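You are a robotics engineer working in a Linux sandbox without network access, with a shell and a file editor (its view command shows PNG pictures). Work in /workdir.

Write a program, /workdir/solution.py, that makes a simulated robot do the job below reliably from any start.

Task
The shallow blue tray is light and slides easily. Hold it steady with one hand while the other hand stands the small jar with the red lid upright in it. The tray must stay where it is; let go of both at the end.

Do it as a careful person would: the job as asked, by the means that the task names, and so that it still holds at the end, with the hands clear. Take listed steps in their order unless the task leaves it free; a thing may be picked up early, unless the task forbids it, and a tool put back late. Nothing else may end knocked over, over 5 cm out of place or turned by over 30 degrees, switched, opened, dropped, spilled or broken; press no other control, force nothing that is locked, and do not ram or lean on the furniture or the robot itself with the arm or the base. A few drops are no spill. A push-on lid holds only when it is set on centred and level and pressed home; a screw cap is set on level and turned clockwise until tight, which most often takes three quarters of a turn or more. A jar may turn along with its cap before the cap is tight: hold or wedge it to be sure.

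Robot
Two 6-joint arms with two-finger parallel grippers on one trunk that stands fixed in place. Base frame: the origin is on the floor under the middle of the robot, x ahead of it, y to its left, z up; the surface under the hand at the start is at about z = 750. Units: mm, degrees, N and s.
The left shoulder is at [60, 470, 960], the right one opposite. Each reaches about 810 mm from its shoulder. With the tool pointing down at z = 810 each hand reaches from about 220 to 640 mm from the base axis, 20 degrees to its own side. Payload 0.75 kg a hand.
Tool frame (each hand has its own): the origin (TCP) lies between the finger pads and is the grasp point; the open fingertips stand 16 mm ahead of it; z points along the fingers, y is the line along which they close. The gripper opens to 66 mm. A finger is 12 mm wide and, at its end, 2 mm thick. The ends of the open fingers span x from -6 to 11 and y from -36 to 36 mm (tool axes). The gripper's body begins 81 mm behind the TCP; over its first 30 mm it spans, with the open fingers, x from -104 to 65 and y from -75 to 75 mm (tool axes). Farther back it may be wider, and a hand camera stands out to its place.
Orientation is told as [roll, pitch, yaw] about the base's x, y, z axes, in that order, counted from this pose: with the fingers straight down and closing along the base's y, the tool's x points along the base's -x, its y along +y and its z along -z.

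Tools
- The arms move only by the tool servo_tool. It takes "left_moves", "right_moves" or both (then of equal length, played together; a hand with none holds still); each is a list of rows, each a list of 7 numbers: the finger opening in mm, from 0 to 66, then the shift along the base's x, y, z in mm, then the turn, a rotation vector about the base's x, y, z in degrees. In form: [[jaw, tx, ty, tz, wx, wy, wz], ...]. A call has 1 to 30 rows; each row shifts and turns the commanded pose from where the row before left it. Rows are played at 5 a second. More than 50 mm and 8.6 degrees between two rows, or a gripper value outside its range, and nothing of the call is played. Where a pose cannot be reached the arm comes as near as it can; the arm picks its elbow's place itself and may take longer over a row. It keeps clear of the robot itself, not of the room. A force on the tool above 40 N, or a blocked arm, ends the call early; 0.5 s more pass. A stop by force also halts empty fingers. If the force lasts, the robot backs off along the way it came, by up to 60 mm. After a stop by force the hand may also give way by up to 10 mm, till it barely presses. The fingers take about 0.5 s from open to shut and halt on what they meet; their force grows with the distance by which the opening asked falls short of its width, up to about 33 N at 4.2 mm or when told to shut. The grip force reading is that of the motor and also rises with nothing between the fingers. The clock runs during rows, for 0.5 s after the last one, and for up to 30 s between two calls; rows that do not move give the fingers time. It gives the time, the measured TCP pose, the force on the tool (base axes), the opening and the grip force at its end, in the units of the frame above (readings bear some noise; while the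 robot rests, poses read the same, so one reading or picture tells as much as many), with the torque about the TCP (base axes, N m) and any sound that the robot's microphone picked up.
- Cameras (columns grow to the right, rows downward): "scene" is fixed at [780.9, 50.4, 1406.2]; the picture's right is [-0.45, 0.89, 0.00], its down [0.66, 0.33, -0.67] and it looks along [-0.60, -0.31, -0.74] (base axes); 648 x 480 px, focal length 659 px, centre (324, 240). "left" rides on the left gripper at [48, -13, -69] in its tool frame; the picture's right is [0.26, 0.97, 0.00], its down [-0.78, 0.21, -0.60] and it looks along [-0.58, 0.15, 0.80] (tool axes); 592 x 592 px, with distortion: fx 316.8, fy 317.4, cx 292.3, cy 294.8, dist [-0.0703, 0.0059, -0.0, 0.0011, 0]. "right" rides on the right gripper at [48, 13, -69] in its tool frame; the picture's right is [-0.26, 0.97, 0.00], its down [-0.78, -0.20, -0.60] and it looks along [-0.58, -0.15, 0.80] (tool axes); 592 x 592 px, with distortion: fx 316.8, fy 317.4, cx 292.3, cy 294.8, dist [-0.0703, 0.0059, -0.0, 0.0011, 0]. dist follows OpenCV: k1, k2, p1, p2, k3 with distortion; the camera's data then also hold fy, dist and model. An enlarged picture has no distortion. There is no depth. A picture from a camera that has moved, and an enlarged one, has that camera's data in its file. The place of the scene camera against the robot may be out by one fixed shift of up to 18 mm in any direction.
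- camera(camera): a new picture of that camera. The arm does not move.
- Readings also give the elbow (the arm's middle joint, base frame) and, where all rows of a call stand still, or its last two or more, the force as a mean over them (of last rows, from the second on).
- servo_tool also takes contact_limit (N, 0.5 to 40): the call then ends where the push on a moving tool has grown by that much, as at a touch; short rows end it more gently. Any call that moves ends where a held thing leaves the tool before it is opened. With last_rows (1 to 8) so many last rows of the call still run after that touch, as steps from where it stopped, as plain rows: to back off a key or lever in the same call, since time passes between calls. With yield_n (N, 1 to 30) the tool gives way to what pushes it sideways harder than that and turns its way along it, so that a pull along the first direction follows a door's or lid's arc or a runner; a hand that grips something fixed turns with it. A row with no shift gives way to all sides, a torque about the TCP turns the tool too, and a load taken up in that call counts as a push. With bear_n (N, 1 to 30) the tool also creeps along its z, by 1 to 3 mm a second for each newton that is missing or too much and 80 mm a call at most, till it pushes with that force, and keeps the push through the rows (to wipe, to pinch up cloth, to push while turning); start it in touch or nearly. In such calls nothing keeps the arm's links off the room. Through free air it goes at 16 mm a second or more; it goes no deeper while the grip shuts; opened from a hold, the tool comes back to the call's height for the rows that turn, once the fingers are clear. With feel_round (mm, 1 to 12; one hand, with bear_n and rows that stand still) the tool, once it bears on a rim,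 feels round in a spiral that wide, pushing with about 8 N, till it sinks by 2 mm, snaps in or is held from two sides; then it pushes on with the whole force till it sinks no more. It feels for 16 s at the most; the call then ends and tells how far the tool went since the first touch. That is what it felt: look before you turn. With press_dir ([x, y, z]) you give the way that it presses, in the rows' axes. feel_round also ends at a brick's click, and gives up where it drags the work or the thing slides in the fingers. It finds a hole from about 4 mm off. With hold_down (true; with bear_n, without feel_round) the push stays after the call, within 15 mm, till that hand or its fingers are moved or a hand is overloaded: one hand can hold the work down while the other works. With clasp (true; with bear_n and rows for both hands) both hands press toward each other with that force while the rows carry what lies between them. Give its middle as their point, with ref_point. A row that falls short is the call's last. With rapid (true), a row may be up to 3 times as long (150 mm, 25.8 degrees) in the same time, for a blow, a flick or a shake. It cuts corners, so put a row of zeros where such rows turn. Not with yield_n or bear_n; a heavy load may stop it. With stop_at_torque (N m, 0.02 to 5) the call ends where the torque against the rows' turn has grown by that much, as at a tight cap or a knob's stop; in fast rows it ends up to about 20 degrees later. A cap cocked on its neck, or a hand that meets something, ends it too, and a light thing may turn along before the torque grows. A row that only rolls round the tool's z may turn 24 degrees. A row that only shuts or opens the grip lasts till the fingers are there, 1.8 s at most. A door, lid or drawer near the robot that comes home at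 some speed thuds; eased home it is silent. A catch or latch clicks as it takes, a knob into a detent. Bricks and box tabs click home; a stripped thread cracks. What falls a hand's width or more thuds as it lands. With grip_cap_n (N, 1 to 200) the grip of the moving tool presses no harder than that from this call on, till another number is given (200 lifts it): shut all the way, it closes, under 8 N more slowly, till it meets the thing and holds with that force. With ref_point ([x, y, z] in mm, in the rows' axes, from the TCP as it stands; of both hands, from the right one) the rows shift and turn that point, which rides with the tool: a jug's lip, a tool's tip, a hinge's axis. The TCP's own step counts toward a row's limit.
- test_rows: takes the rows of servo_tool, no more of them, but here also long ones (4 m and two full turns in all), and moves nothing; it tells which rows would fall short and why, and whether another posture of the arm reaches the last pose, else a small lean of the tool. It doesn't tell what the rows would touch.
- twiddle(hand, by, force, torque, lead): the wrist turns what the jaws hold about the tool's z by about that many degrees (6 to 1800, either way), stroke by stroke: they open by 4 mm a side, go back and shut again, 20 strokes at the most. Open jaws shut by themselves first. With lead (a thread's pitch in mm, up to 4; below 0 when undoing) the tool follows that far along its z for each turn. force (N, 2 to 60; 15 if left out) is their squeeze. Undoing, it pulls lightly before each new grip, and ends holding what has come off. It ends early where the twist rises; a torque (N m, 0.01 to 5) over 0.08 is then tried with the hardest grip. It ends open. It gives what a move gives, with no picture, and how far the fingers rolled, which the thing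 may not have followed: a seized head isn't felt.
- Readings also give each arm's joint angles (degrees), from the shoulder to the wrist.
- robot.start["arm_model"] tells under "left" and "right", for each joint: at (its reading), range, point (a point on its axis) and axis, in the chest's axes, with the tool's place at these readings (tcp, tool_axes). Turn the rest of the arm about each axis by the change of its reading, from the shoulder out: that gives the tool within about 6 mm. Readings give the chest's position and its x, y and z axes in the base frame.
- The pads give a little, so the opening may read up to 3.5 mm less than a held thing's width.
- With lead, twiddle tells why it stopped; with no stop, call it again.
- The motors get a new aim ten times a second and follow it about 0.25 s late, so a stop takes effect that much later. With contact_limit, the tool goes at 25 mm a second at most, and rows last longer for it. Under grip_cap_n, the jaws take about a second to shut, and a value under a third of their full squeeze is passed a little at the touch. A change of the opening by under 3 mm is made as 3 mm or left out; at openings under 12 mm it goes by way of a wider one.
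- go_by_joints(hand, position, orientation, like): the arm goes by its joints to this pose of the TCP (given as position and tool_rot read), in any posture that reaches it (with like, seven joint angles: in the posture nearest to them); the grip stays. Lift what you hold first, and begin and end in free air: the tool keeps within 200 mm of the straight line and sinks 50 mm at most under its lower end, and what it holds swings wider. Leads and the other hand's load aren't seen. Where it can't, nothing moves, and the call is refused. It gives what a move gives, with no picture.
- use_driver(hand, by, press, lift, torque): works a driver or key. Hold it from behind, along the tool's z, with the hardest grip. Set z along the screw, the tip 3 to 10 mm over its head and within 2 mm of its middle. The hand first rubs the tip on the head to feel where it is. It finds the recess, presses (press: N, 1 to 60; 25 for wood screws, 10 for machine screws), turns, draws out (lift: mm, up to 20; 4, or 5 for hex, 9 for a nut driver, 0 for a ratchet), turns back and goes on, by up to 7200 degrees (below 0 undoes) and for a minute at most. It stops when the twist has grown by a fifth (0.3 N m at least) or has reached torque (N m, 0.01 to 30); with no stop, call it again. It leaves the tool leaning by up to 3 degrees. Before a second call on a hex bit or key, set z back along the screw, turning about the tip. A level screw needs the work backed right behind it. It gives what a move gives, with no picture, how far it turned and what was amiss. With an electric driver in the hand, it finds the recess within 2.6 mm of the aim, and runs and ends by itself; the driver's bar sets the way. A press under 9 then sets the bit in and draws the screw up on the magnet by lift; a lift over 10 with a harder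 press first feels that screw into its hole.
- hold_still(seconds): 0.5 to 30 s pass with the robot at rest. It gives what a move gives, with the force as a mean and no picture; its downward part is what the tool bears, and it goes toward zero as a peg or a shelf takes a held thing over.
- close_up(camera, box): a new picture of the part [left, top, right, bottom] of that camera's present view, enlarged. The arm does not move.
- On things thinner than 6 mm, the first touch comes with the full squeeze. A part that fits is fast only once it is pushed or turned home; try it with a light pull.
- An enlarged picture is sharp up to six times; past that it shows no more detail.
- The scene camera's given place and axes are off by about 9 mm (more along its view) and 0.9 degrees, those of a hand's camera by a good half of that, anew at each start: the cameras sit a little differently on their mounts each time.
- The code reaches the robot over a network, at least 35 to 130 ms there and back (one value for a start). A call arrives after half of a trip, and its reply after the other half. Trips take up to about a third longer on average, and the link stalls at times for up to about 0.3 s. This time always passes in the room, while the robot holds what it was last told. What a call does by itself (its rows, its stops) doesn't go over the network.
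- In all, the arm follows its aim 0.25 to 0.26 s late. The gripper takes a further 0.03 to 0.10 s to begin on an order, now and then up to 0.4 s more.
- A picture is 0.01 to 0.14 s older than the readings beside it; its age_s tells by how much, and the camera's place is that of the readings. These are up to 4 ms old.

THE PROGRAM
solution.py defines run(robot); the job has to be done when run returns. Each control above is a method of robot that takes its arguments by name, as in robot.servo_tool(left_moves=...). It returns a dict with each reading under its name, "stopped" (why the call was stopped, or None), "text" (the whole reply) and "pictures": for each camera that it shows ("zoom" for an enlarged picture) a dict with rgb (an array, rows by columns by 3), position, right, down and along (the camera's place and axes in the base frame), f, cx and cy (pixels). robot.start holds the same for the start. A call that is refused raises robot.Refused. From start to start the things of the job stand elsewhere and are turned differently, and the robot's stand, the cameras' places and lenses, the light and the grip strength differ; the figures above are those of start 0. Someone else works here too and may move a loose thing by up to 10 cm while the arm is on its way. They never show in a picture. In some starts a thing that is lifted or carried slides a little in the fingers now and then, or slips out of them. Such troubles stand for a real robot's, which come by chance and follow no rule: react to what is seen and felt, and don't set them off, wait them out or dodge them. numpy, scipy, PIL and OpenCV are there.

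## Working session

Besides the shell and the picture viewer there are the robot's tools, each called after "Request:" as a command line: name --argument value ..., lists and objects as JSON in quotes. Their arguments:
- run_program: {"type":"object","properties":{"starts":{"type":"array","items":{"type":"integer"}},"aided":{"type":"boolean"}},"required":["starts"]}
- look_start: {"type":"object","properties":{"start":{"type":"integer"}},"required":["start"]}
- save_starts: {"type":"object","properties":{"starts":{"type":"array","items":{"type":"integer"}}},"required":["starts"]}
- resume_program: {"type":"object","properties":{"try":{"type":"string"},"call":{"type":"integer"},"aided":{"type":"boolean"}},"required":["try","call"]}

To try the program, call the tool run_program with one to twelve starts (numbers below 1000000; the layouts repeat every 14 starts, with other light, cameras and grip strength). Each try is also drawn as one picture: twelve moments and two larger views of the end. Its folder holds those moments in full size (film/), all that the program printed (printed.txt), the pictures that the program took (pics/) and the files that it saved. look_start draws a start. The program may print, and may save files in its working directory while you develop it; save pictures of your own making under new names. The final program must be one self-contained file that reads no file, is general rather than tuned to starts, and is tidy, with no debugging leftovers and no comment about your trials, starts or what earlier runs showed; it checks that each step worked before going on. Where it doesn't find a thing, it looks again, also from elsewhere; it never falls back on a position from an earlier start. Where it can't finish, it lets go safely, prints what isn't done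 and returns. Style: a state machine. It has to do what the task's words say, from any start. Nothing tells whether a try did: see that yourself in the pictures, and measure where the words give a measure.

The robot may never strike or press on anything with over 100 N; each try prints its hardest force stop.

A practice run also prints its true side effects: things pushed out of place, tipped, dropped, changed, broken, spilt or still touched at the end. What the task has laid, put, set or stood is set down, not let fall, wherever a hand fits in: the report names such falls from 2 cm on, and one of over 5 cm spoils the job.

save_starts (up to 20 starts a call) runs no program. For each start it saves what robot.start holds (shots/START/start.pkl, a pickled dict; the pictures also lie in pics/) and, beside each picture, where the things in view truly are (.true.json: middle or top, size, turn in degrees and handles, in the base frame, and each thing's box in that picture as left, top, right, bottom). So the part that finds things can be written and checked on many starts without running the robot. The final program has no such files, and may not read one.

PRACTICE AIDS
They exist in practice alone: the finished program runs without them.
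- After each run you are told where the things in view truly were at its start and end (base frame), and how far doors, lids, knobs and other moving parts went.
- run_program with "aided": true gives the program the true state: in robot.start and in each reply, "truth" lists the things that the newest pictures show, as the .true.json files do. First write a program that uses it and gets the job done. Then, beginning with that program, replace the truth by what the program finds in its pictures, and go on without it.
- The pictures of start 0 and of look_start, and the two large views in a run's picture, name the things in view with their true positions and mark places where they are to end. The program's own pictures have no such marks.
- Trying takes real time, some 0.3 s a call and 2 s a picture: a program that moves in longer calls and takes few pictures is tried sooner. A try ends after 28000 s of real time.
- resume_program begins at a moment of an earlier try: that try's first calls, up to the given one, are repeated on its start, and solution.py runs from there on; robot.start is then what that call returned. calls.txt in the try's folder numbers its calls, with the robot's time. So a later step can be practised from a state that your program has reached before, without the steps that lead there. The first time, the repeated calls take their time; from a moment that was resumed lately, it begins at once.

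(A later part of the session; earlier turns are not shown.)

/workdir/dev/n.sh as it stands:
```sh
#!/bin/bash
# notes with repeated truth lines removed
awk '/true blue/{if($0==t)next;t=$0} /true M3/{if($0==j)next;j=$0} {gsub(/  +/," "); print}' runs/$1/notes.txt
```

```bash
cd /workdir; dev/n.sh 007_start8 | sed -n '/HOLD_TRAY/,$p' | sed 's/ F \[.*\]//' | cut -c1-135
```

```text
STATE HOLD_TRAY
 mv 8 t 15.10 l 6 66.00 [ -0.6 -2. -53.9 0.7 -1.8 -0.4] -> [545.8, 3.5, 826.4] [1.7, -39.0, -37.5] w 66.00 
 see 9 tray [517.88 -57.23 749.21] d [-1.51 -0.9 -0.24] [-0.08 -0.08 -0.21] q 1.00 1.00 0.92 2.23
 mv 10 t 17.20 l 7 66.00 [ -2.5 -1.4 -32. 0. -0.1 -0.4] -> [543.2, 2.4, 792.0] [1.6, -38.9, -37.8] w 66.00 
 see 11 tray [516.87 -57.43 748.88] d [-1.05 -0.14 -0.33] [-0.19 -0.12 -0.12] q 0.95 0.93 0.99 0.52
pinch miss -1.00 -10.04 0.24
 mv 12 t 18.70 l 4 66.00 [-0.8 -0.6 -4.1 -0.1 -0.3 -0.2] -> [542.8, 2.3, 788.3] [2.0, -39.2, -38.3] w 66.00 
 see 13 tray [516.58 -57.62 749.09] d [-0.29 -0.21 0.21] [ 0.06 -0.01 0.04] q 0.95 0.93 0.99 0.47
pinch miss -0.54 -6.27 0.25
 mv 14 t 20.20 l 4 66.00 [-0.5 -0.1 -5.3 -0.1 0.1 0.1] -> [541.8, 0.6, 783.3] [1.8, -39.4, -38.3] w 66.00 
 see 15 tray [516.38 -57.79 749.31] d [-0.17 -0.12 0.22] [-0.15 0.08 -0.08] q 0.99 0.92 1.00 0.42
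pinch miss 1.17 -1.30 0.29
 mv 16 t 21.70 l 4 66.00 [ 4.1 0.4 2.7 -0.5 -0.1 0.2] -> [541.6, 1.5, 780.7] [1.6, -38.8, -38.2] w 66.00 
 see 17 tray [516.54 -57.62 749.2 ] d [ 0.15 0.15 -0.11] [ 0.06 -0.03 0.01] q 0.98 0.93 1.00 0.42
pinch miss 0.62 1.10 0.14
 mv 18 t 23.40 l 3 0.00 [0. 0. 0. 0. 0. 0.] -> [542.2, 1.8, 781.0] [1.5, -38.9, -37.7] w 1.00 
held 1.00 33.00
STATE REACH_JAR
carry 0.57 25.00 -120.76 -87.03 [-22. 0.]
 mv 19 t 29.80 r 28 66.00 [ 40. -18. -201. 62. 35.5 -122.4] -> [472.3, -250.9, 884.1] [-0.7, 23.3, -121.7] w 66.00 
 true blue motor tray [520.0, -54.0, 767.0] -126.00 0
 see 20 jar [ 478.55 -239.97 750.23] d [0.05 7.25 0.23] [-0.02 0.35 0.91] q 1.00 1.00 1.00 0.49
STATE GRASP_JAR
 mv 21 t 31.90 r 6 66.00 [ -0.6 7.7 -45.9 0.9 -0.9 1.2] -> [476.8, -243.4, 844.0] [0.1, 25.3, -120.4] w 66.00 
 see 22 jar [ 479.71 -239.34 749.59] d [ 1.34 0.94 -0.64] [-0.36 0.54 -0. ] q 1.00 1.00 1.00 0.35
 mv 23 t 34.30 r 8 66.00 [ 0.4 0.8 -54.9 -0.1 0.4 -0.3] -> [478.8, -242.7, 788.3] [0.1, 25.0, -120.9] w 66.00 
 see 24 jar [ 480.51 -238.01 748.9 ] d [ 1.97 0.54 -0.72] [0.5 1.83 0. ] q 1.00 1.00 1.00 0.13
grip miss [-0.79 -0.01 0.09]
 mv 25 t 35.80 r 3 0.00 [0. 0. 0. 0. 0. 0.] -> [478.4, -242.8, 787.9] [-0.1, 24.9, -121.0] w 43.00 
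 true M3 parts jar [480.0, -240.0, 777.0] -90.00 0
 see 26 jar [ 480.94 -238.64 748.72] d [-0.34 -0.56 0.02] [0.56 2.04 0. ] q 1.00 1.00 0.96 0.23
grip [ 0.87 -0.49 37.52] foot [ 480.94 -238.64 748.72] 43.00 33.10
STATE LIFT_JAR
 mv 27 t 38.40 r 7 0.00 [ 8. 3.6 63. 0.9 -2. 0. ] -> [479.4, -240.3, 828.1] [-0.4, 24.5, -121.0] w 42.00 
 true M3 parts jar [481.0, -238.0, 807.0] -97.00 2
 see 28 jar [ 482.79 -237. 778.59] d [ -1.82 -1.53 -10.42] [ 0.53 -3.19 0.01] q 1.00 1.00 0.98 0.29
grip [-1.05 -0.29 47.96] foot [ 482.79 -237. 778.59] 42.00 32.70
STATE PUT_JAR_BACK
 mv 29 t 40.30 r 6 0.00 [ -6.7 -2.8 -33.2 -0.8 2. 0. ] -> [477.7, -239.8, 817.8] [-0.5, 24.8, -120.6] w 42.00 
down 19.49
 mv 30 t 41.90 r 5 0.00 [ 0. 0. -9.7 0. 0. 0. ] -> [478.7, -240.3, 808.2] [-0.4, 25.0, -120.6] w 42.00 
down 9.91
 mv 31 t 43.20 r 4 0.00 [ 0. 0. -5. 0. 0. 0.] -> [479.1, -240.2, 804.4] [-0.4, 25.0, -120.8] w 42.00 
down 6.11
 mv 32 t 44.60 r 4 0.00 [ 0. 0. -3.1 0. 0. 0. ] -> [478.2, -240.6, 800.0] [-0.5, 25.0, -120.8] w 42.00 
down 1.71
 mv 33 t 45.90 r 4 0.00 [ 0. 0. -3. 0. 0. 0.] -> [478.7, -240.2, 799.5] [-0.4, 25.2, -120.8] w 42.00 
down 1.22
 mv 34 t 47.30 r 4 0.00 [ 0. 0. -3. 0. 0. 0.] -> [480.0, -239.7, 799.3] [-0.3, 25.6, -121.0] w 42.00 
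down 1.06
STATE FIND_JAR
 mv 35 t 49.90 r 3 62.00 [0. 0. 0. 0. 0. 0.] -> [480.1, -239.5, 799.2] [-0.3, 25.6, -121.1] w 62.10 
 mv 36 t 52.30 r 9 62.00 [ 7.6 3.4 104. 0.9 -2. 0. ] -> [481.0, -240.2, 875.5] [-0.5, 24.6, -121.1] w 62.10 
 mv 37 t 54.30 r 3 66.00 [0. 0. 0. 0. 0. 0.] -> [481.2, -240.3, 875.9] [-0.5, 24.6, -121.1] w 66.00 
 true blue motor tray [521.0, -54.0, 767.0] -126.00 0
 true M3 parts jar [482.0, -237.0, 777.0] -98.00 0
 see 38 jar [ 481.04 -237.58 750.43] d [0. 0. 0.] [0. 0. 0.] q 1.00 1.00 1.00 0.48
STATE REACH_JAR
carry 0.57 25.00 -121.37 -87.03 [-22. 0.]
 mv 39 t 56.20 r 4 66.00 [-5. -1.5 5.1 -0. 0.1 -0.5] -> [480.6, -239.7, 885.3] [-0.1, 24.9, -121.5] w 66.00 
 see 40 jar [ 480.59 -237.74 749.93] d [-1.13 -0.64 -0.07] [-0.33 0.55 1.49] q 1.00 1.00 1.00 0.54
STATE GRASP_JAR
 mv 41 t 58.20 r 6 66.00 [ -2.9 -3. -58.9 -0.5 1.4 0. ] -> [477.1, -240.5, 844.0] [0.2, 25.5, -121.2] w 66.00 
 see 42 jar [ 481.89 -236.43 749.44] d [ 1.28 0.61 -0.49] [ 0.43 0.53 -0. ] q 1.00 1.00 1.00 0.34
 mv 43 t 60.50 r 8 66.00 [ 6.4 1.7 -52.1 -0. -0.1 -0.1] -> [479.5, -240.5, 788.5] [-0.6, 24.9, -121.3] w 66.00 
 see 44 jar [ 482.86 -236.13 748.89] d [ 2.02 0.51 -0.57] [0.2 1.69 0. ] q 1.00 1.00 1.00 0.13
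grip miss [-1.59 1.37 -0.16]
 mv 45 t 62.00 r 3 0.00 [0. 0. 0. 0. 0. 0.] -> [480.6, -241.0, 788.3] [-0.5, 24.9, -121.7] w 41.50 
 true M3 parts jar [483.0, -237.0, 777.0] -98.00 0
 see 46 jar [ 483.05 -236.39 748.73] d [-0.38 -0.47 0.16] [0.19 2.15 0. ] q 1.00 1.00 0.98 0.21
grip [ 1.15 -0.24 37.78] foot [ 483.05 -236.39 748.73] 41.50 32.40
STATE LIFT_JAR
 mv 47 t 64.10 r 7 0.00 [ 4.2 2. 60.4 0.7 -1.4 0. ] -> [480.4, -241.5, 829.1] [-0.4, 24.6, -121.5] w 41.80 
 true M3 parts jar [483.0, -237.0, 810.0] -98.00 3
 see 48 jar [ 484.5 -235.49 781.04] d [-0.95 -0.9 -8.76] [ 2.87 -2.86 -0.01] q 1.00 1.00 0.98 0.30
grip [ 0.48 -0.25 46.59] foot [ 484.5 -235.49 781.04] 41.80 32.70
 mv 49 t 65.80 r 5 0.00 [ 0. 0. 10.3 0. 0. 0. ] -> [480.3, -241.4, 839.8] [-0.4, 24.5, -121.4] w 41.80 
STATE CARRY_JAR
 mv 50 t 67.60 r 6 0.00 [ 2.8 58.7 -15.6 -1.7 1.7 12.2] -> [489.8, -182.8, 841.5] [-0.2, 23.9, -109.4] w 41.80 
 true M3 parts jar [491.0, -177.0, 822.0] -86.00 3
 see 51 jar [ 492.07 -176.68 793.35] d [-0.03 -0.01 -0.04] [-0.21 0.22 0. ] q 1.00 1.00 0.98 0.22
grip [ 0.43 -0.22 46.63] foot [ 492.07 -176.68 793.35] 41.80 32.50
 mv 52 t 70.10 r 9 0.00 [ 11.8 102.6 -1.4 -1.8 -0.5 22.2] -> [503.1, -81.2, 838.6] [0.4, 22.3, -87.0] w 41.80 
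STATE STAND_JAR
 true blue motor tray [521.0, -55.0, 767.0] -126.00 0
 true M3 parts jar [503.0, -74.0, 819.0] -64.00 2
 see 53 jar [503.47 -76.77 790.34] d [-0.06 0.02 -0.02] [-0.38 0.15 0. ] q 1.00 1.00 0.95 0.22
grip [ 0.42 -0.15 46.64] foot [503.47 -76.77 790.34] 41.80 33.10
 see 53 tray [519.3 -58.14 748.11] d [ 4.04 -0.3 -1.89] [-0.19 1.12 1.01] q 1.00 1.00 0.99 1.29
seat miss [-2.98 2.43 39.84]
 mv 54 t 72.20 r 7 0.00 [ 5.9 0.3 -27.5 0.4 0.6 0.6] -> [504.5, -79.7, 810.0] [-0.5, 22.2, -86.4] w 41.80 
 true M3 parts jar [504.0, -73.0, 790.0] -63.00 1
 see 55 jar [504.04 -74.86 761.94] d [ 0.03 -0.02 0.1 ] [ 0.58 -0.03 -0. ] q 1.00 1.00 1.00 0.22
grip [ 0.45 -0.18 46.54] foot [504.04 -74.86 761.94] 41.80 32.40
 see 55 tray [520.34 -57.6 748.13] d [1.21 0.76 0.01] [-0.78 0.57 -0.28] q 0.99 0.95 1.00 0.71
 mv 56 t 74.00 r 5 0.00 [-2.5 -1.8 -8.8 -0.3 0.5 0. ] -> [505.5, -79.4, 806.2] [-0.3, 22.7, -86.2] w 41.80 
down 7.17
 mv 57 t 75.40 r 4 0.00 [ 0. 0. -3.6 0. 0. 0. ] -> [504.8, -80.2, 801.2] [-0.6, 22.5, -86.2] w 41.80 
down 2.12
 mv 58 t 76.70 r 4 0.00 [ 0. 0. -3. 0. 0. 0.] -> [505.7, -79.6, 799.5] [-0.4, 22.7, -86.2] w 41.80 
down 0.48
 mv 59 t 78.10 r 4 0.00 [ 0. 0. -3. 0. 0. 0.] -> [506.6, -78.7, 799.8] [-0.1, 23.0, -86.2] w 41.80 
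down 0.85
 true M3 parts jar [506.0, -72.0, 780.0] -63.00 2
 see 60 jar [506.56 -73.69 751.89] d [-0.02 0.01 -0.01] [-0.33 -0.3 -0. ] q 1.00 1.00 1.00 0.22
grip [ 0.43 -0.19 46.55] foot [506.56 -73.69 751.89] 41.80 33.40
 see 60 tray [520.77 -57.38 748.41] d [0.42 0.23 0.28] [-0.01 -0.05 -0.03] q 1.00 0.92 1.00 1.12
STATE FIND_JAR
 mv 61 t 80.10 r 3 62.00 [0. 0. 0. 0. 0. 0.] -> [506.5, -78.9, 799.0] [-0.1, 23.0, -86.3] w 61.90 
 mv 62 t 82.50 r 9 62.00 [ 7.7 4.9 115. 1.5 -2.3 -0.1] -> [509.3, -77.5, 881.3] [-0.8, 22.4, -86.3] w 61.90 
 mv 63 t 84.30 r 3 66.00 [0. 0. 0. 0. 0. 0.] -> [509.4, -77.6, 881.6] [-0.7, 22.4, -86.3] w 65.80 
 true M3 parts jar [507.0, -71.0, 779.0] -64.00 0
 see 64 jar [505.51 -73.69 752.27] d [0. 0. 0.] [0. 0. 0.] q 1.00 1.00 1.00 0.39
STATE RELEASE_TRAY
 mv 65 t 89.90 r 24 66.00 [ -72.5 -152. 194.9 -51.9 -56.4 86.7] -> [446.5, -222.7, 1095.7] [-1.1, -58.7, 3.5] w 65.80 
 mv 66 t 91.20 l 3 41.00 [0. 0. 0. 0. 0. 0.] -> [542.9, 0.5, 780.3] [1.1, -39.2, -37.6] w 41.00 
 mv 67 t 93.90 l 10 41.00 [ 5. -4.8 133.8 -1.6 -1.6 0.1] -> [544.6, -2.2, 880.6] [1.3, -38.4, -37.7] w 41.00 
 mv 68 t 95.30 l 3 66.00 [0. 0. 0. 0. 0. 0.] -> [545.2, -2.8, 883.9] [1.3, -38.9, -37.6] w 66.00 
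STATE CHECK
 see 69 jar [507.18 -75.75 750.26] d [0. 0. 0.] [0. 0. 0.] q 0.96 1.00 1.00 2.06
```

View /workdir/runs/007_start8/film.png

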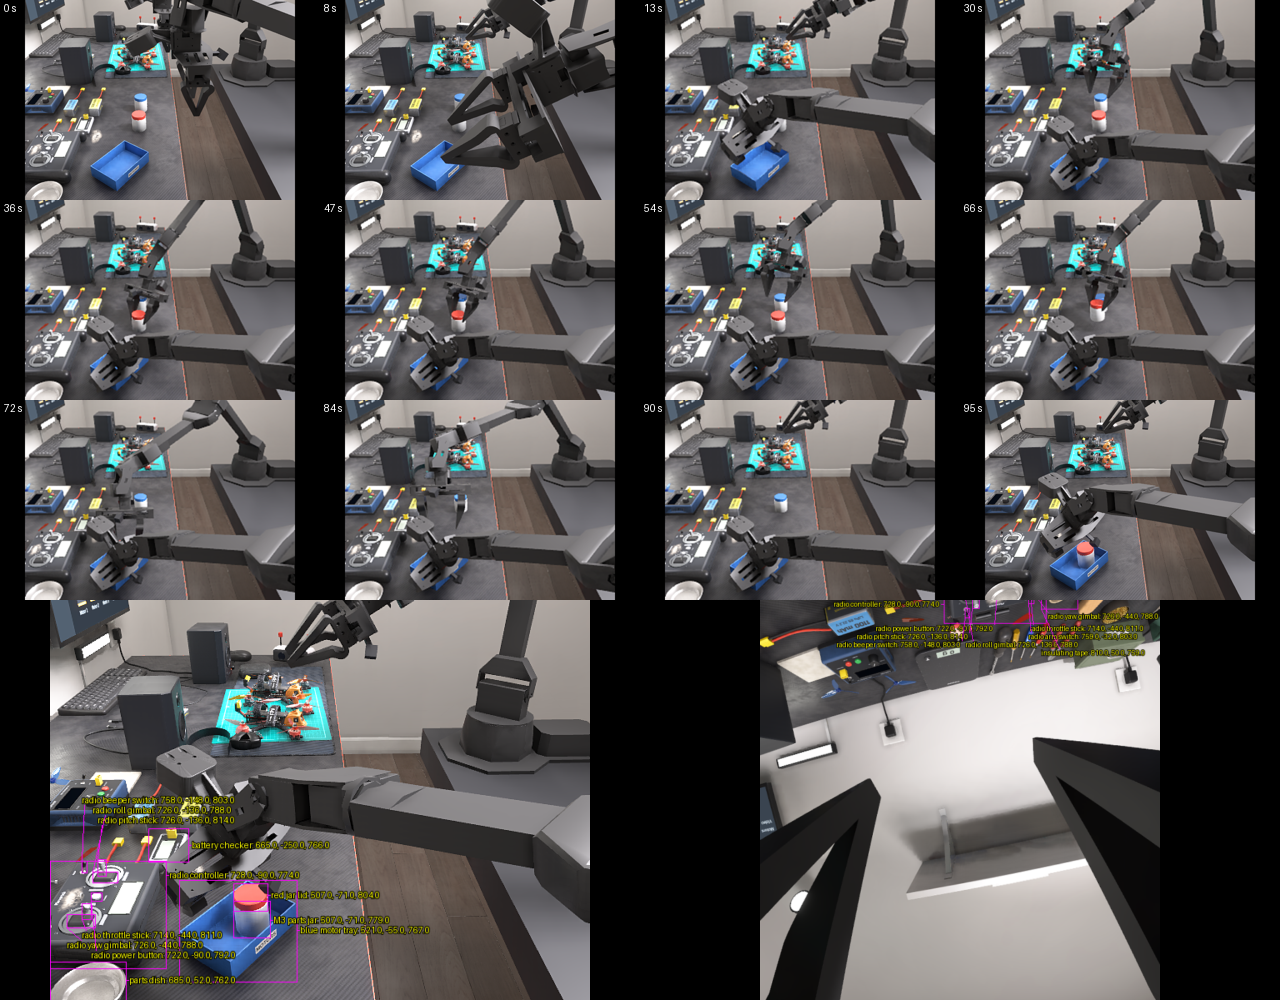

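```bash
cd /workdir; cat dev/build.sh; cat dev/p3.py
```

```text
#!/bin/bash
cd /workdir; cat dev/p1.py dev/p2.py dev/p3.py dev/draw.py dev/hook.py $@ > solution.py; python3 -c "import solution"

# ---------------------------------------------------------------- moving

HOVER_HEIGHT = 135.0
SEARCH_SPOTS = np.array([[430, 0], [430, -220], [430, 220], [330, -100], [530, -100], [430, -400]])


class Trouble(Exception):
    """A step didn't work."""


class Hand:
    """One arm's readings, moves and camera."""

    def __init__(self, robot, side):
        self.robot, self.side = robot, side
        start = robot.start
        chest = pose(start["chest position"], np.transpose(start["chest axes"]))
        self.arm = Arm(side, apply(chest, start["arm_model"][side]["point"][1]))
        self.jaw = JAW_OPEN             # the opening asked for
        self.senses = np.zeros(6)       # the way that each joint last turned
        self.read(start)
        self.nominal_mount = inverse(self.tool) @ camera_pose(start["pictures"][side])
        self.mount = self.nominal_mount

    def read(self, reply):
        tilt = Rotation.from_euler("xyz", reply[f"{self.side}_tool_rot"], degrees=True)
        self.tool = pose(reply[f"{self.side}_position"], tilt.as_matrix() @ FINGERS_DOWN)
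        self.opening = reply[f"{self.side}_gripper_width"]
        self.squeeze = reply[f"{self.side}_grasp_force"]

    def play(self, steps):
        """Play shifts and turns, then let the arm come to rest."""
        rows = []
        for step in [*steps, np.zeros(6), np.zeros(6)]:
            parts = int(max(np.linalg.norm(step[:3]) / 45, np.linalg.norm(step[3:]) / 8.4)) + 1
            rows += [[self.jaw, *map(float, step / parts)]] * parts
        for first in range(0, len(rows), 30):
            reply = self.robot.servo_tool(**{f"{self.side}_moves": rows[first:first + 30]})
            self.read(reply)
            if reply["stopped"]:
                self.senses = np.zeros(6)
                raise Trouble(reply["stopped"])

    def follow(self, way):
        """Move along poses, taking up the lag of each joint before it changes direction."""
        steps = [np.zeros(6)]
        for here, there in zip(way, way[1:]):
            step = step_between(here, there)
            jacobian, lags = self.arm.drive(here)
            turns = np.linalg.lstsq(jacobian, step, rcond=None)[0]
            senses = np.where(np.abs(turns) > 0.03, np.sign(turns), self.senses)
            steps[-1] += jacobian @ (lags * (senses - self.senses))
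            steps.append(step)
            self.senses = senses
        self.play(steps)

    def go(self, goal, pace=30.0):
        """Move by what the readings lack of the goal, at pace mm a row."""
        distance = np.linalg.norm(goal[:3, 3] - self.tool[:3, 3])
        rough = self.arm.path(self.tool, goal, np.linspace(0, 1, 9))
        swing = sum(np.linalg.norm(turn_between(a, b)) for a, b in zip(rough, rough[1:]))
        count = int(np.ceil(max(distance / pace, swing / min(6.0, pace / 3), 1)))
        shares = np.linspace(0, 1, count + 1)
        self.follow(self.arm.path(self.tool, goal, shares - np.sin(2 * np.pi * shares) / 20))

    def settle(self, goal, within=(3, 3, 3), degrees=1.5):
        """Nudge until the readings lie so near the goal: along the heading, across it and up."""
        across = unit(goal[:3, 1] * [1, 1, 0])
        axes = np.array([np.cross(across, UP), across, UP])
        for _ in range(4):
            miss = step_between(self.tool, goal)
            if np.all(np.abs(axes @ miss[:3]) < within) and np.linalg.norm(miss[3:]) < degrees:
                break
            self.follow(self.arm.path(self.tool, goal, np.array([0, 0.4, 0.8])))

    def reach(self, goal, pace=30.0, **closeness):
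        self.go(goal, pace)
        if np.linalg.norm(goal[:3, 3] - self.tool[:3, 3]) > 35 \
                or np.linalg.norm(turn_between(self.tool, goal)) > 15:
            raise Trouble(f"the {self.side} hand fell short")
        self.settle(goal, **closeness)

    def rise(self, height, pace=15.0):
        self.go(shifted(self.tool, height * UP), pace)

    def set_jaw(self, opening):
        if opening != self.jaw:
            self.jaw = opening
            self.play([np.zeros(6)])

    def holds(self, width):
        return self.jaw == 0 and max(width - 6, 0.3) < self.opening < width + 3

    def withdraw(self, opening):
        """Let go, and rise above the things on the table."""
        self.set_jaw(max(self.jaw, opening))
        if self.tool[2, 3] < TABLE_Z + HOVER_HEIGHT - 20:
            self.rise(TABLE_Z + HOVER_HEIGHT - self.tool[2, 3])
        self.set_jaw(JAW_OPEN)

    def standby(self, lean=62.0):
        return pose([440, 230 * self.arm.outward, 1080], tool_axes(0, lean))

    def balls(self):
        return self.arm.balls(self.tool[None], self.opening)[0]

    def fingers(self, tool):
        return [(solid, tool) for solid in finger_solids(self.opening)]

    def picture(self):
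        picture = self.robot.camera(camera=self.side)["pictures"][self.side]
        self.tool = camera_pose(picture) @ inverse(self.nominal_mount)
        return picture

    def view(self, picture=None):
        picture = picture or self.picture()
        tool = camera_pose(picture) @ inverse(self.nominal_mount)
        view = View(picture, tool @ self.mount)
        view.covers = self.fingers(tool)
        view.pivot, view.tilt_doubt = tool[:3, 3], 3.0
        return view

    def calibrate(self):
        """Find the camera's mount with the fingers held up against the room."""
        for lean in (62, 76, 48):
            self.go(self.standby(lean))
            mount, found = find_mount(self.picture(), self.opening, self.nominal_mount)
            note("mount", self.side, mount[:3, 3] - self.nominal_mount[:3, 3], found)
            if found > 0.7:
                self.mount = mount
                return
        raise Trouble(f"the {self.side} camera doesn't make out its fingers")


def levelled(view, frame):
    """Where a thing seen by a tilted camera stands on the table."""
    upright = pose(view.pivot, aligning(frame[:3, 2], UP)) @ shifted(frame, -view.pivot)
    return on_table(upright[:3, 3], yaw_of(upright))


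def agreed_place(views, finder):
    """The weighted mean of the places at which the views show a thing, or None."""
    seen = [(view, sighting) for view in views if (sighting := finder(view))]
    if not seen:
        return None
    frames = [levelled(view, sighting.frame) for view, sighting in seen]
    weights = np.array([sighting.quality ** 4 / (64 + sighting.doubt ** 2) for _, sighting in seen])
    best = frames[weights.argmax()]
    weights *= [apart(frame, best) < 50 for frame in frames]
    place = np.average([frame[:3, 3] for frame in frames], axis=0, weights=weights)
    turns = [wrapped(yaw_of(frame) - yaw_of(best), 180) for frame in frames]
    return on_table(place, yaw_of(best) + np.average(turns, weights=weights))


def stands_in(jar, tray):
    return np.all(np.abs((inverse(tray) @ jar)[:2, 3]) < TRAY_HALF)


# ---------------------------------------------------------------- the job

class State(Enum):
    PREPARE = auto()
    FIND_TRAY = auto()
    REACH_TRAY = auto()
    HOLD_TRAY = auto()
    FIND_JAR = auto()
    REACH_JAR = auto()
    GRASP_JAR = auto()
    LIFT_JAR = auto()
    CARRY_JAR = auto()
    STAND_JAR = auto()
    PUT_JAR_BACK = auto()
    RELEASE_TRAY = auto()
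    CHECK = auto()
    GIVE_UP = auto()
    END = auto()


AFTER_TROUBLE = {
    State.PREPARE: State.PREPARE,
    State.REACH_TRAY: State.FIND_TRAY,
    State.HOLD_TRAY: State.FIND_TRAY,
    State.REACH_JAR: State.FIND_JAR,
    State.GRASP_JAR: State.FIND_JAR,
    State.LIFT_JAR: State.PUT_JAR_BACK,
    State.CARRY_JAR: State.PUT_JAR_BACK,
    State.STAND_JAR: State.PUT_JAR_BACK,
    State.PUT_JAR_BACK: State.PUT_JAR_BACK,
    State.GIVE_UP: State.END,
}
MOST_VISITS = 8


class Job:
    """The state machine.  Each state's method checks its step and names the next state."""

    def __init__(self, robot):
        self.robot = robot
        self.holder, self.carrier = Hand(robot, "left"), Hand(robot, "right")
        self.tray = self.jar = None     # where they were last seen to stand
        self.bystanders = []            # other jars
        self.aim = None                 # the thing in work, as the working hand sees it
        self.pinch = None               # the holder's pose in the tray's frame
        self.carry = None               # the plan for the jar
        self.grip = None                # the carrier's pose in the jar's frame

    def run(self):
        state, visits = State.PREPARE, Counter()
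        while state is not State.END:
            visits[state] += 1
            if visits[state] > MOST_VISITS:
                state = State.GIVE_UP
            note("STATE", state.name)
            try:
                state = getattr(self, state.name.lower())()
            except (Trouble, self.robot.Refused) as trouble:
                print(f"{state.name}: {trouble}")
                state = AFTER_TROUBLE.get(state, State.GIVE_UP)

    def next_state(self):
        if self.tray is None:
            return State.FIND_TRAY
        if self.jar is None:
            return State.FIND_JAR
        if stands_in(self.jar, self.tray):
            return State.RELEASE_TRAY
        return State.REACH_JAR if self.holder.holds(TRAY_WALL) else State.REACH_TRAY

    # Looking.

    def scene_view(self):
        return View(self.robot.camera(camera="scene")["pictures"]["scene"])

    def views_around(self, hands, last_seen):
        """Views from where the first hand is, then from more and more other places."""
        yield hands[0].view()
        targets = [*([] if last_seen is None else [last_seen[:2, 3]]), *SEARCH_SPOTS]
        for target, hand in itertools.product(targets, hands):
            other = self.holder if hand is self.carrier else self.carrier
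            lookout = plan_look(hand.arm, hand.mount, target, other.balls())
            if lookout is not None:
                hand.go(lookout)
                yield hand.view()
                yield self.scene_view()

    def look_for(self, name, finder, hands, last_seen):
        for view in self.views_around([hand for hand in hands if hand.jaw > 0], last_seen):
            place = agreed_place([view], finder)
            show(view, TRAY if name == "tray" else LID, finder(view))
            if place is not None:
                self.note_bystanders([view])
                return place
        raise Trouble(f"the {name} is nowhere in sight")

    def note_bystanders(self, views):
        other = agreed_place(views, lambda view: find_jar(view, "blue"))
        if other is not None:
            self.bystanders = [other]

    def see_tray(self, expected):
        """The tray under the holder, where it was a moment ago."""
        view = self.holder.view()
        seen = track(view, "blue", TRAY, expected, (4, 4, 3, 1.5, 1.5, 2))
        show(view, TRAY, seen, expected)
        if seen is None:
            raise Trouble("the tray isn't seen where it was")
        self.tray = levelled(view, seen.frame)
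        return seen.frame

    def see_jar(self, expected):
        """The jar under the carrier, where it was a moment ago."""
        view = self.carrier.view()
        seen = track(view, "red", LID, expected, (5, 5, 4, 2.5, 2.5, 0.1))
        show(view, LID, seen, expected)
        if seen is None:
            raise Trouble("the jar isn't seen where it was")
        return shifted(expected, apply(seen.frame, LID.middle) - apply(expected, LID.middle))

    def see_load(self):
        """Check that the jar is still in the fingers and measure how it sits there."""
        hand = self.carrier
        if not hand.holds(2 * JAR_RADIUS):
            raise Trouble("the jar has slipped out")
        view = hand.view()
        seen = track(view, "red", LID, self.load(), (8, 8, 10, 6, 6, 0.1))
        show(view, LID, seen, self.load())
        if seen is None:
            raise Trouble("the jar isn't seen where it was gripped")
        self.grip = inverse(seen.frame) @ hand.tool
        note("grip", apply(self.grip, GRIP_POINT), "foot", seen.frame[:3, 3], hand.opening, hand.squeeze)
        view.covers.append((JAR, seen.frame))
        return view

    def see_held_tray(self, view, expected):
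        """The tray as the carrier sees it past the jar; if hidden, it is where it is held."""
        view.covers += self.holder.fingers(expected @ self.pinch)
        seen = track(view, "blue", TRAY, expected, (8, 8, 5, 2.5, 2.5, 4))
        show(view, TRAY, seen, expected)
        return seen.frame if seen else expected

    def load(self):
        return self.carrier.tool @ inverse(self.grip)

    # The states.

    def prepare(self):
        hands = (self.holder, self.carrier)
        for hand in hands:
            hand.calibrate()
        views = [self.scene_view()]
        views += [hand.view(self.robot.start["pictures"][hand.side]) for hand in hands]
        self.tray, self.jar = agreed_place(views, find_tray), agreed_place(views, find_jar)
        self.note_bystanders(views)
        return self.next_state()

    def find_tray(self):
        self.holder.withdraw(JAW_OFF_WALL)
        self.tray = self.look_for("tray", find_tray, (self.holder, self.carrier), self.tray)
        return self.next_state()

    def reach_tray(self):
        hand = self.holder
        hand.withdraw(JAW_OFF_WALL)
        self.pinch = plan_hold(hand.arm, self.carrier.arm, self.tray, self.jar, self.bystanders)
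        if self.pinch is None:
            raise Trouble("no hold on the tray leaves room for the jar")
        hand.go(shifted(self.tray @ self.pinch, 95 * UP))
        view = hand.view()
        seen = find_tray(view) or track(view, "blue", TRAY, self.tray, (12, 12, 6, 3, 3, 4))
        show(view, TRAY, seen, self.tray)
        if seen is None:
            raise Trouble("the tray isn't seen where it was")
        half_turns = round((yaw_of(seen.frame) - yaw_of(self.tray)) / 180)
        self.aim = seen.frame @ pose(axes=turn(180 * half_turns * UP))
        planned, self.tray = self.tray, levelled(view, self.aim)
        if apart(self.tray, planned) > 20 or np.linalg.norm(turn_between(planned, self.tray)) > 10:
            return State.REACH_TRAY
        return State.HOLD_TRAY

    def hold_tray(self):
        hand = self.holder
        hand.reach(self.aim @ shifted(self.pinch, 40 * UP), 20, within=(5, 5, 6))
        tray = self.see_tray(self.aim)
        for height in (12, 6, 1, 0, -1, -2):
            hand.reach(tray @ shifted(self.pinch, height * UP), 10, within=(6, 3, 4), degrees=2)
            tray = self.see_tray(tray)
            goal = tray @ self.pinch
            miss = apply(goal, PINCH_POINT) - apply(hand.tool, PINCH_POINT)
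            skew = angle_between(goal[:3, 1], hand.tool[:3, 1])
            note("pinch miss", miss @ goal[:3, 1], miss[2], skew)
            if abs(miss @ goal[:3, 1]) < 1.0 and miss[2] > -3 and skew < 1.2:
                break
        hand.set_jaw(0)
        note("held", hand.opening, hand.squeeze)
        if not hand.holds(TRAY_WALL):
            raise Trouble("the fingers didn't catch the tray's wall")
        self.pinch = inverse(tray) @ hand.tool
        return State.REACH_JAR

    def find_jar(self):
        self.carrier.withdraw(JAW_OFF_JAR)
        self.jar = self.look_for("upright jar", find_jar, (self.carrier, self.holder), self.jar)
        return self.next_state()

    def reach_jar(self):
        hand = self.carrier
        options = carry_options(hand.arm, self.jar, self.tray, self.bystanders)
        self.carry = plan_carry(hand.arm, options, self.holder.balls(), self.bystanders)
        if self.carry is None:
            hand.go(hand.standby())
            return State.REACH_TRAY
        note("carry", self.carry.cost, angle_between(self.carry.grip[:3, 2], -UP), yaw_of(self.carry.pick), yaw_of(self.carry.seat), (inverse(self.tray) @ self.carry.seat)[:2, 3])
        hand.go(shifted(self.carry.pick @ self.carry.grip, 95 * UP))
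        view = hand.view()
        seen = find_jar(view)
        show(view, LID, seen, self.jar)
        if seen is None:
            raise Trouble("the jar isn't seen where it was")
        self.note_bystanders([view])
        self.aim = pose(apply(seen.frame, LID.middle) - LID.middle, self.carry.pick[:3, :3])
        planned, self.jar = self.jar, on_table(self.aim[:3, 3])
        return State.REACH_JAR if apart(self.jar, planned) > 25 else State.GRASP_JAR

    def grasp_jar(self):
        hand, grip = self.carrier, self.carry.grip
        hand.reach(shifted(self.aim @ grip, 52 * UP), 20, within=(6, 6, 6))
        jar = self.see_jar(self.aim)
        hand.settle(shifted(jar @ grip, 50 * UP), (4, 2.5, 8))
        hand.reach(jar @ grip, 12)
        for _ in range(4):
            jar = self.see_jar(jar)
            miss = ((jar @ grip)[:3, 3] - hand.tool[:3, 3]) @ jar[:3, :3]
            note("grip miss", miss)
            if np.all(np.abs(miss) < (2.5, 3, 4)):
                break
            hand.settle(jar @ grip, (1.5, 2, 3))
        hand.set_jaw(0)
        self.aim, self.grip = jar, inverse(jar) @ hand.tool
        self.see_load()
        return State.LIFT_JAR

    def check_grip(self):
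        """See that the jar sits firmly, and bring its foot to the height that clears the wall."""
        self.see_load()
        slide = np.linalg.norm(apply(self.grip, GRIP_POINT) - GRIP_HEIGHT * UP)
        if slide > 10 or angle_between(self.load()[:3, 2], UP) > 12:
            raise Trouble("the jar has slid in the fingers")
        lack = self.aim[2, 3] + CROSSING_HEIGHT - self.load()[2, 3]
        self.carrier.settle(shifted(self.carrier.tool, lack * UP), (10, 10, 3), 4)

    def lift_jar(self):
        self.carrier.rise(CROSSING_HEIGHT, 12)
        self.check_grip()
        return State.CARRY_JAR

    def carry_jar(self):
        hand = self.carrier
        lift = (self.load()[2, 3] - self.carry.seat[2, 3]) * UP
        way = hand.arm.path(hand.tool, shifted(self.carry.seat, lift) @ self.grip,
                            np.linspace(0, 1, 30))
        near_wall = way[np.argmax(gap_to_tray(
            jar_balls(np.array([shifted(tool, -lift) for tool in way]) @ inverse(self.grip)),
            self.tray) < 25)]
        if apart(near_wall, hand.tool) > 30:
            hand.go(near_wall, 20)
            self.check_grip()
        hand.go(shifted(self.carry.seat, lift) @ self.grip, 20)
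        return State.STAND_JAR

    def stand_jar(self):
        hand, tray = self.carrier, self.tray
        seat = inverse(tray) @ self.carry.seat
        for _ in range(3):
            tray = self.see_held_tray(self.see_load(), tray)
            miss = (inverse(tray) @ self.load())[:3, 3] - seat[:3, 3]
            note("seat miss", miss)
            if np.all(np.abs(miss[:2]) < 4):
                break
            hand.settle(tray @ shifted(seat, (CROSSING_HEIGHT - TRAY_WALL) * UP) @ self.grip,
                        (2.5, 2.5, 5), 2.5)
        hand.reach(tray @ shifted(seat, 12 * UP) @ self.grip, 8, within=(4, 4, 6), degrees=3)
        tray = self.see_held_tray(self.see_load(), tray)
        self.lower_onto(tray @ seat)
        self.see_held_tray(self.see_load(), tray)
        return State.FIND_JAR

    def lower_onto(self, spot):
        """Lower the jar in small steps until it sinks no farther."""
        hand = self.carrier
        heights = [(inverse(spot) @ self.load())[2, 3]]
        for _ in range(14):
            hand.rise(-np.clip(heights[-1] / 2, 3, 15), 5)
            heights.append((inverse(spot) @ self.load())[2, 3])
            note("down", heights[-1])
            if heights[-1] < -4 or (heights[-1] < 6 and len(heights) > 2
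                                    and heights[-3] - heights[-1] < 2.5):
                self.jar = on_table(self.load()[:3, 3])
                return
        raise Trouble("the jar doesn't come down")

    def put_jar_back(self):
        hand = self.carrier
        if hand.holds(2 * JAR_RADIUS):
            self.lower_onto(self.aim)
        return State.FIND_JAR

    def free_opening(self):
        """The holder's opening that keeps its fingers farthest from both the wall and the jar."""
        def room(opening):
            balls = self.holder.arm.balls((self.tray @ self.pinch)[None], opening)
            return min(opening / 2, gap_to_jar(balls, self.jar)[0])

        return max(np.linspace(JAW_OFF_WALL, JAW_OPEN, 11), key=room)

    def release_tray(self):
        self.carrier.go(self.carrier.standby())
        self.holder.withdraw(self.free_opening())
        return State.CHECK

    def check(self):
        view = self.holder.view()
        show(view, LID, find_jar(view))
        print("The jar stands in the tray.")
        return State.END

    def give_up(self):
        print("Not done.")
        return State.END


def run(robot):
    Job(robot).run()
```

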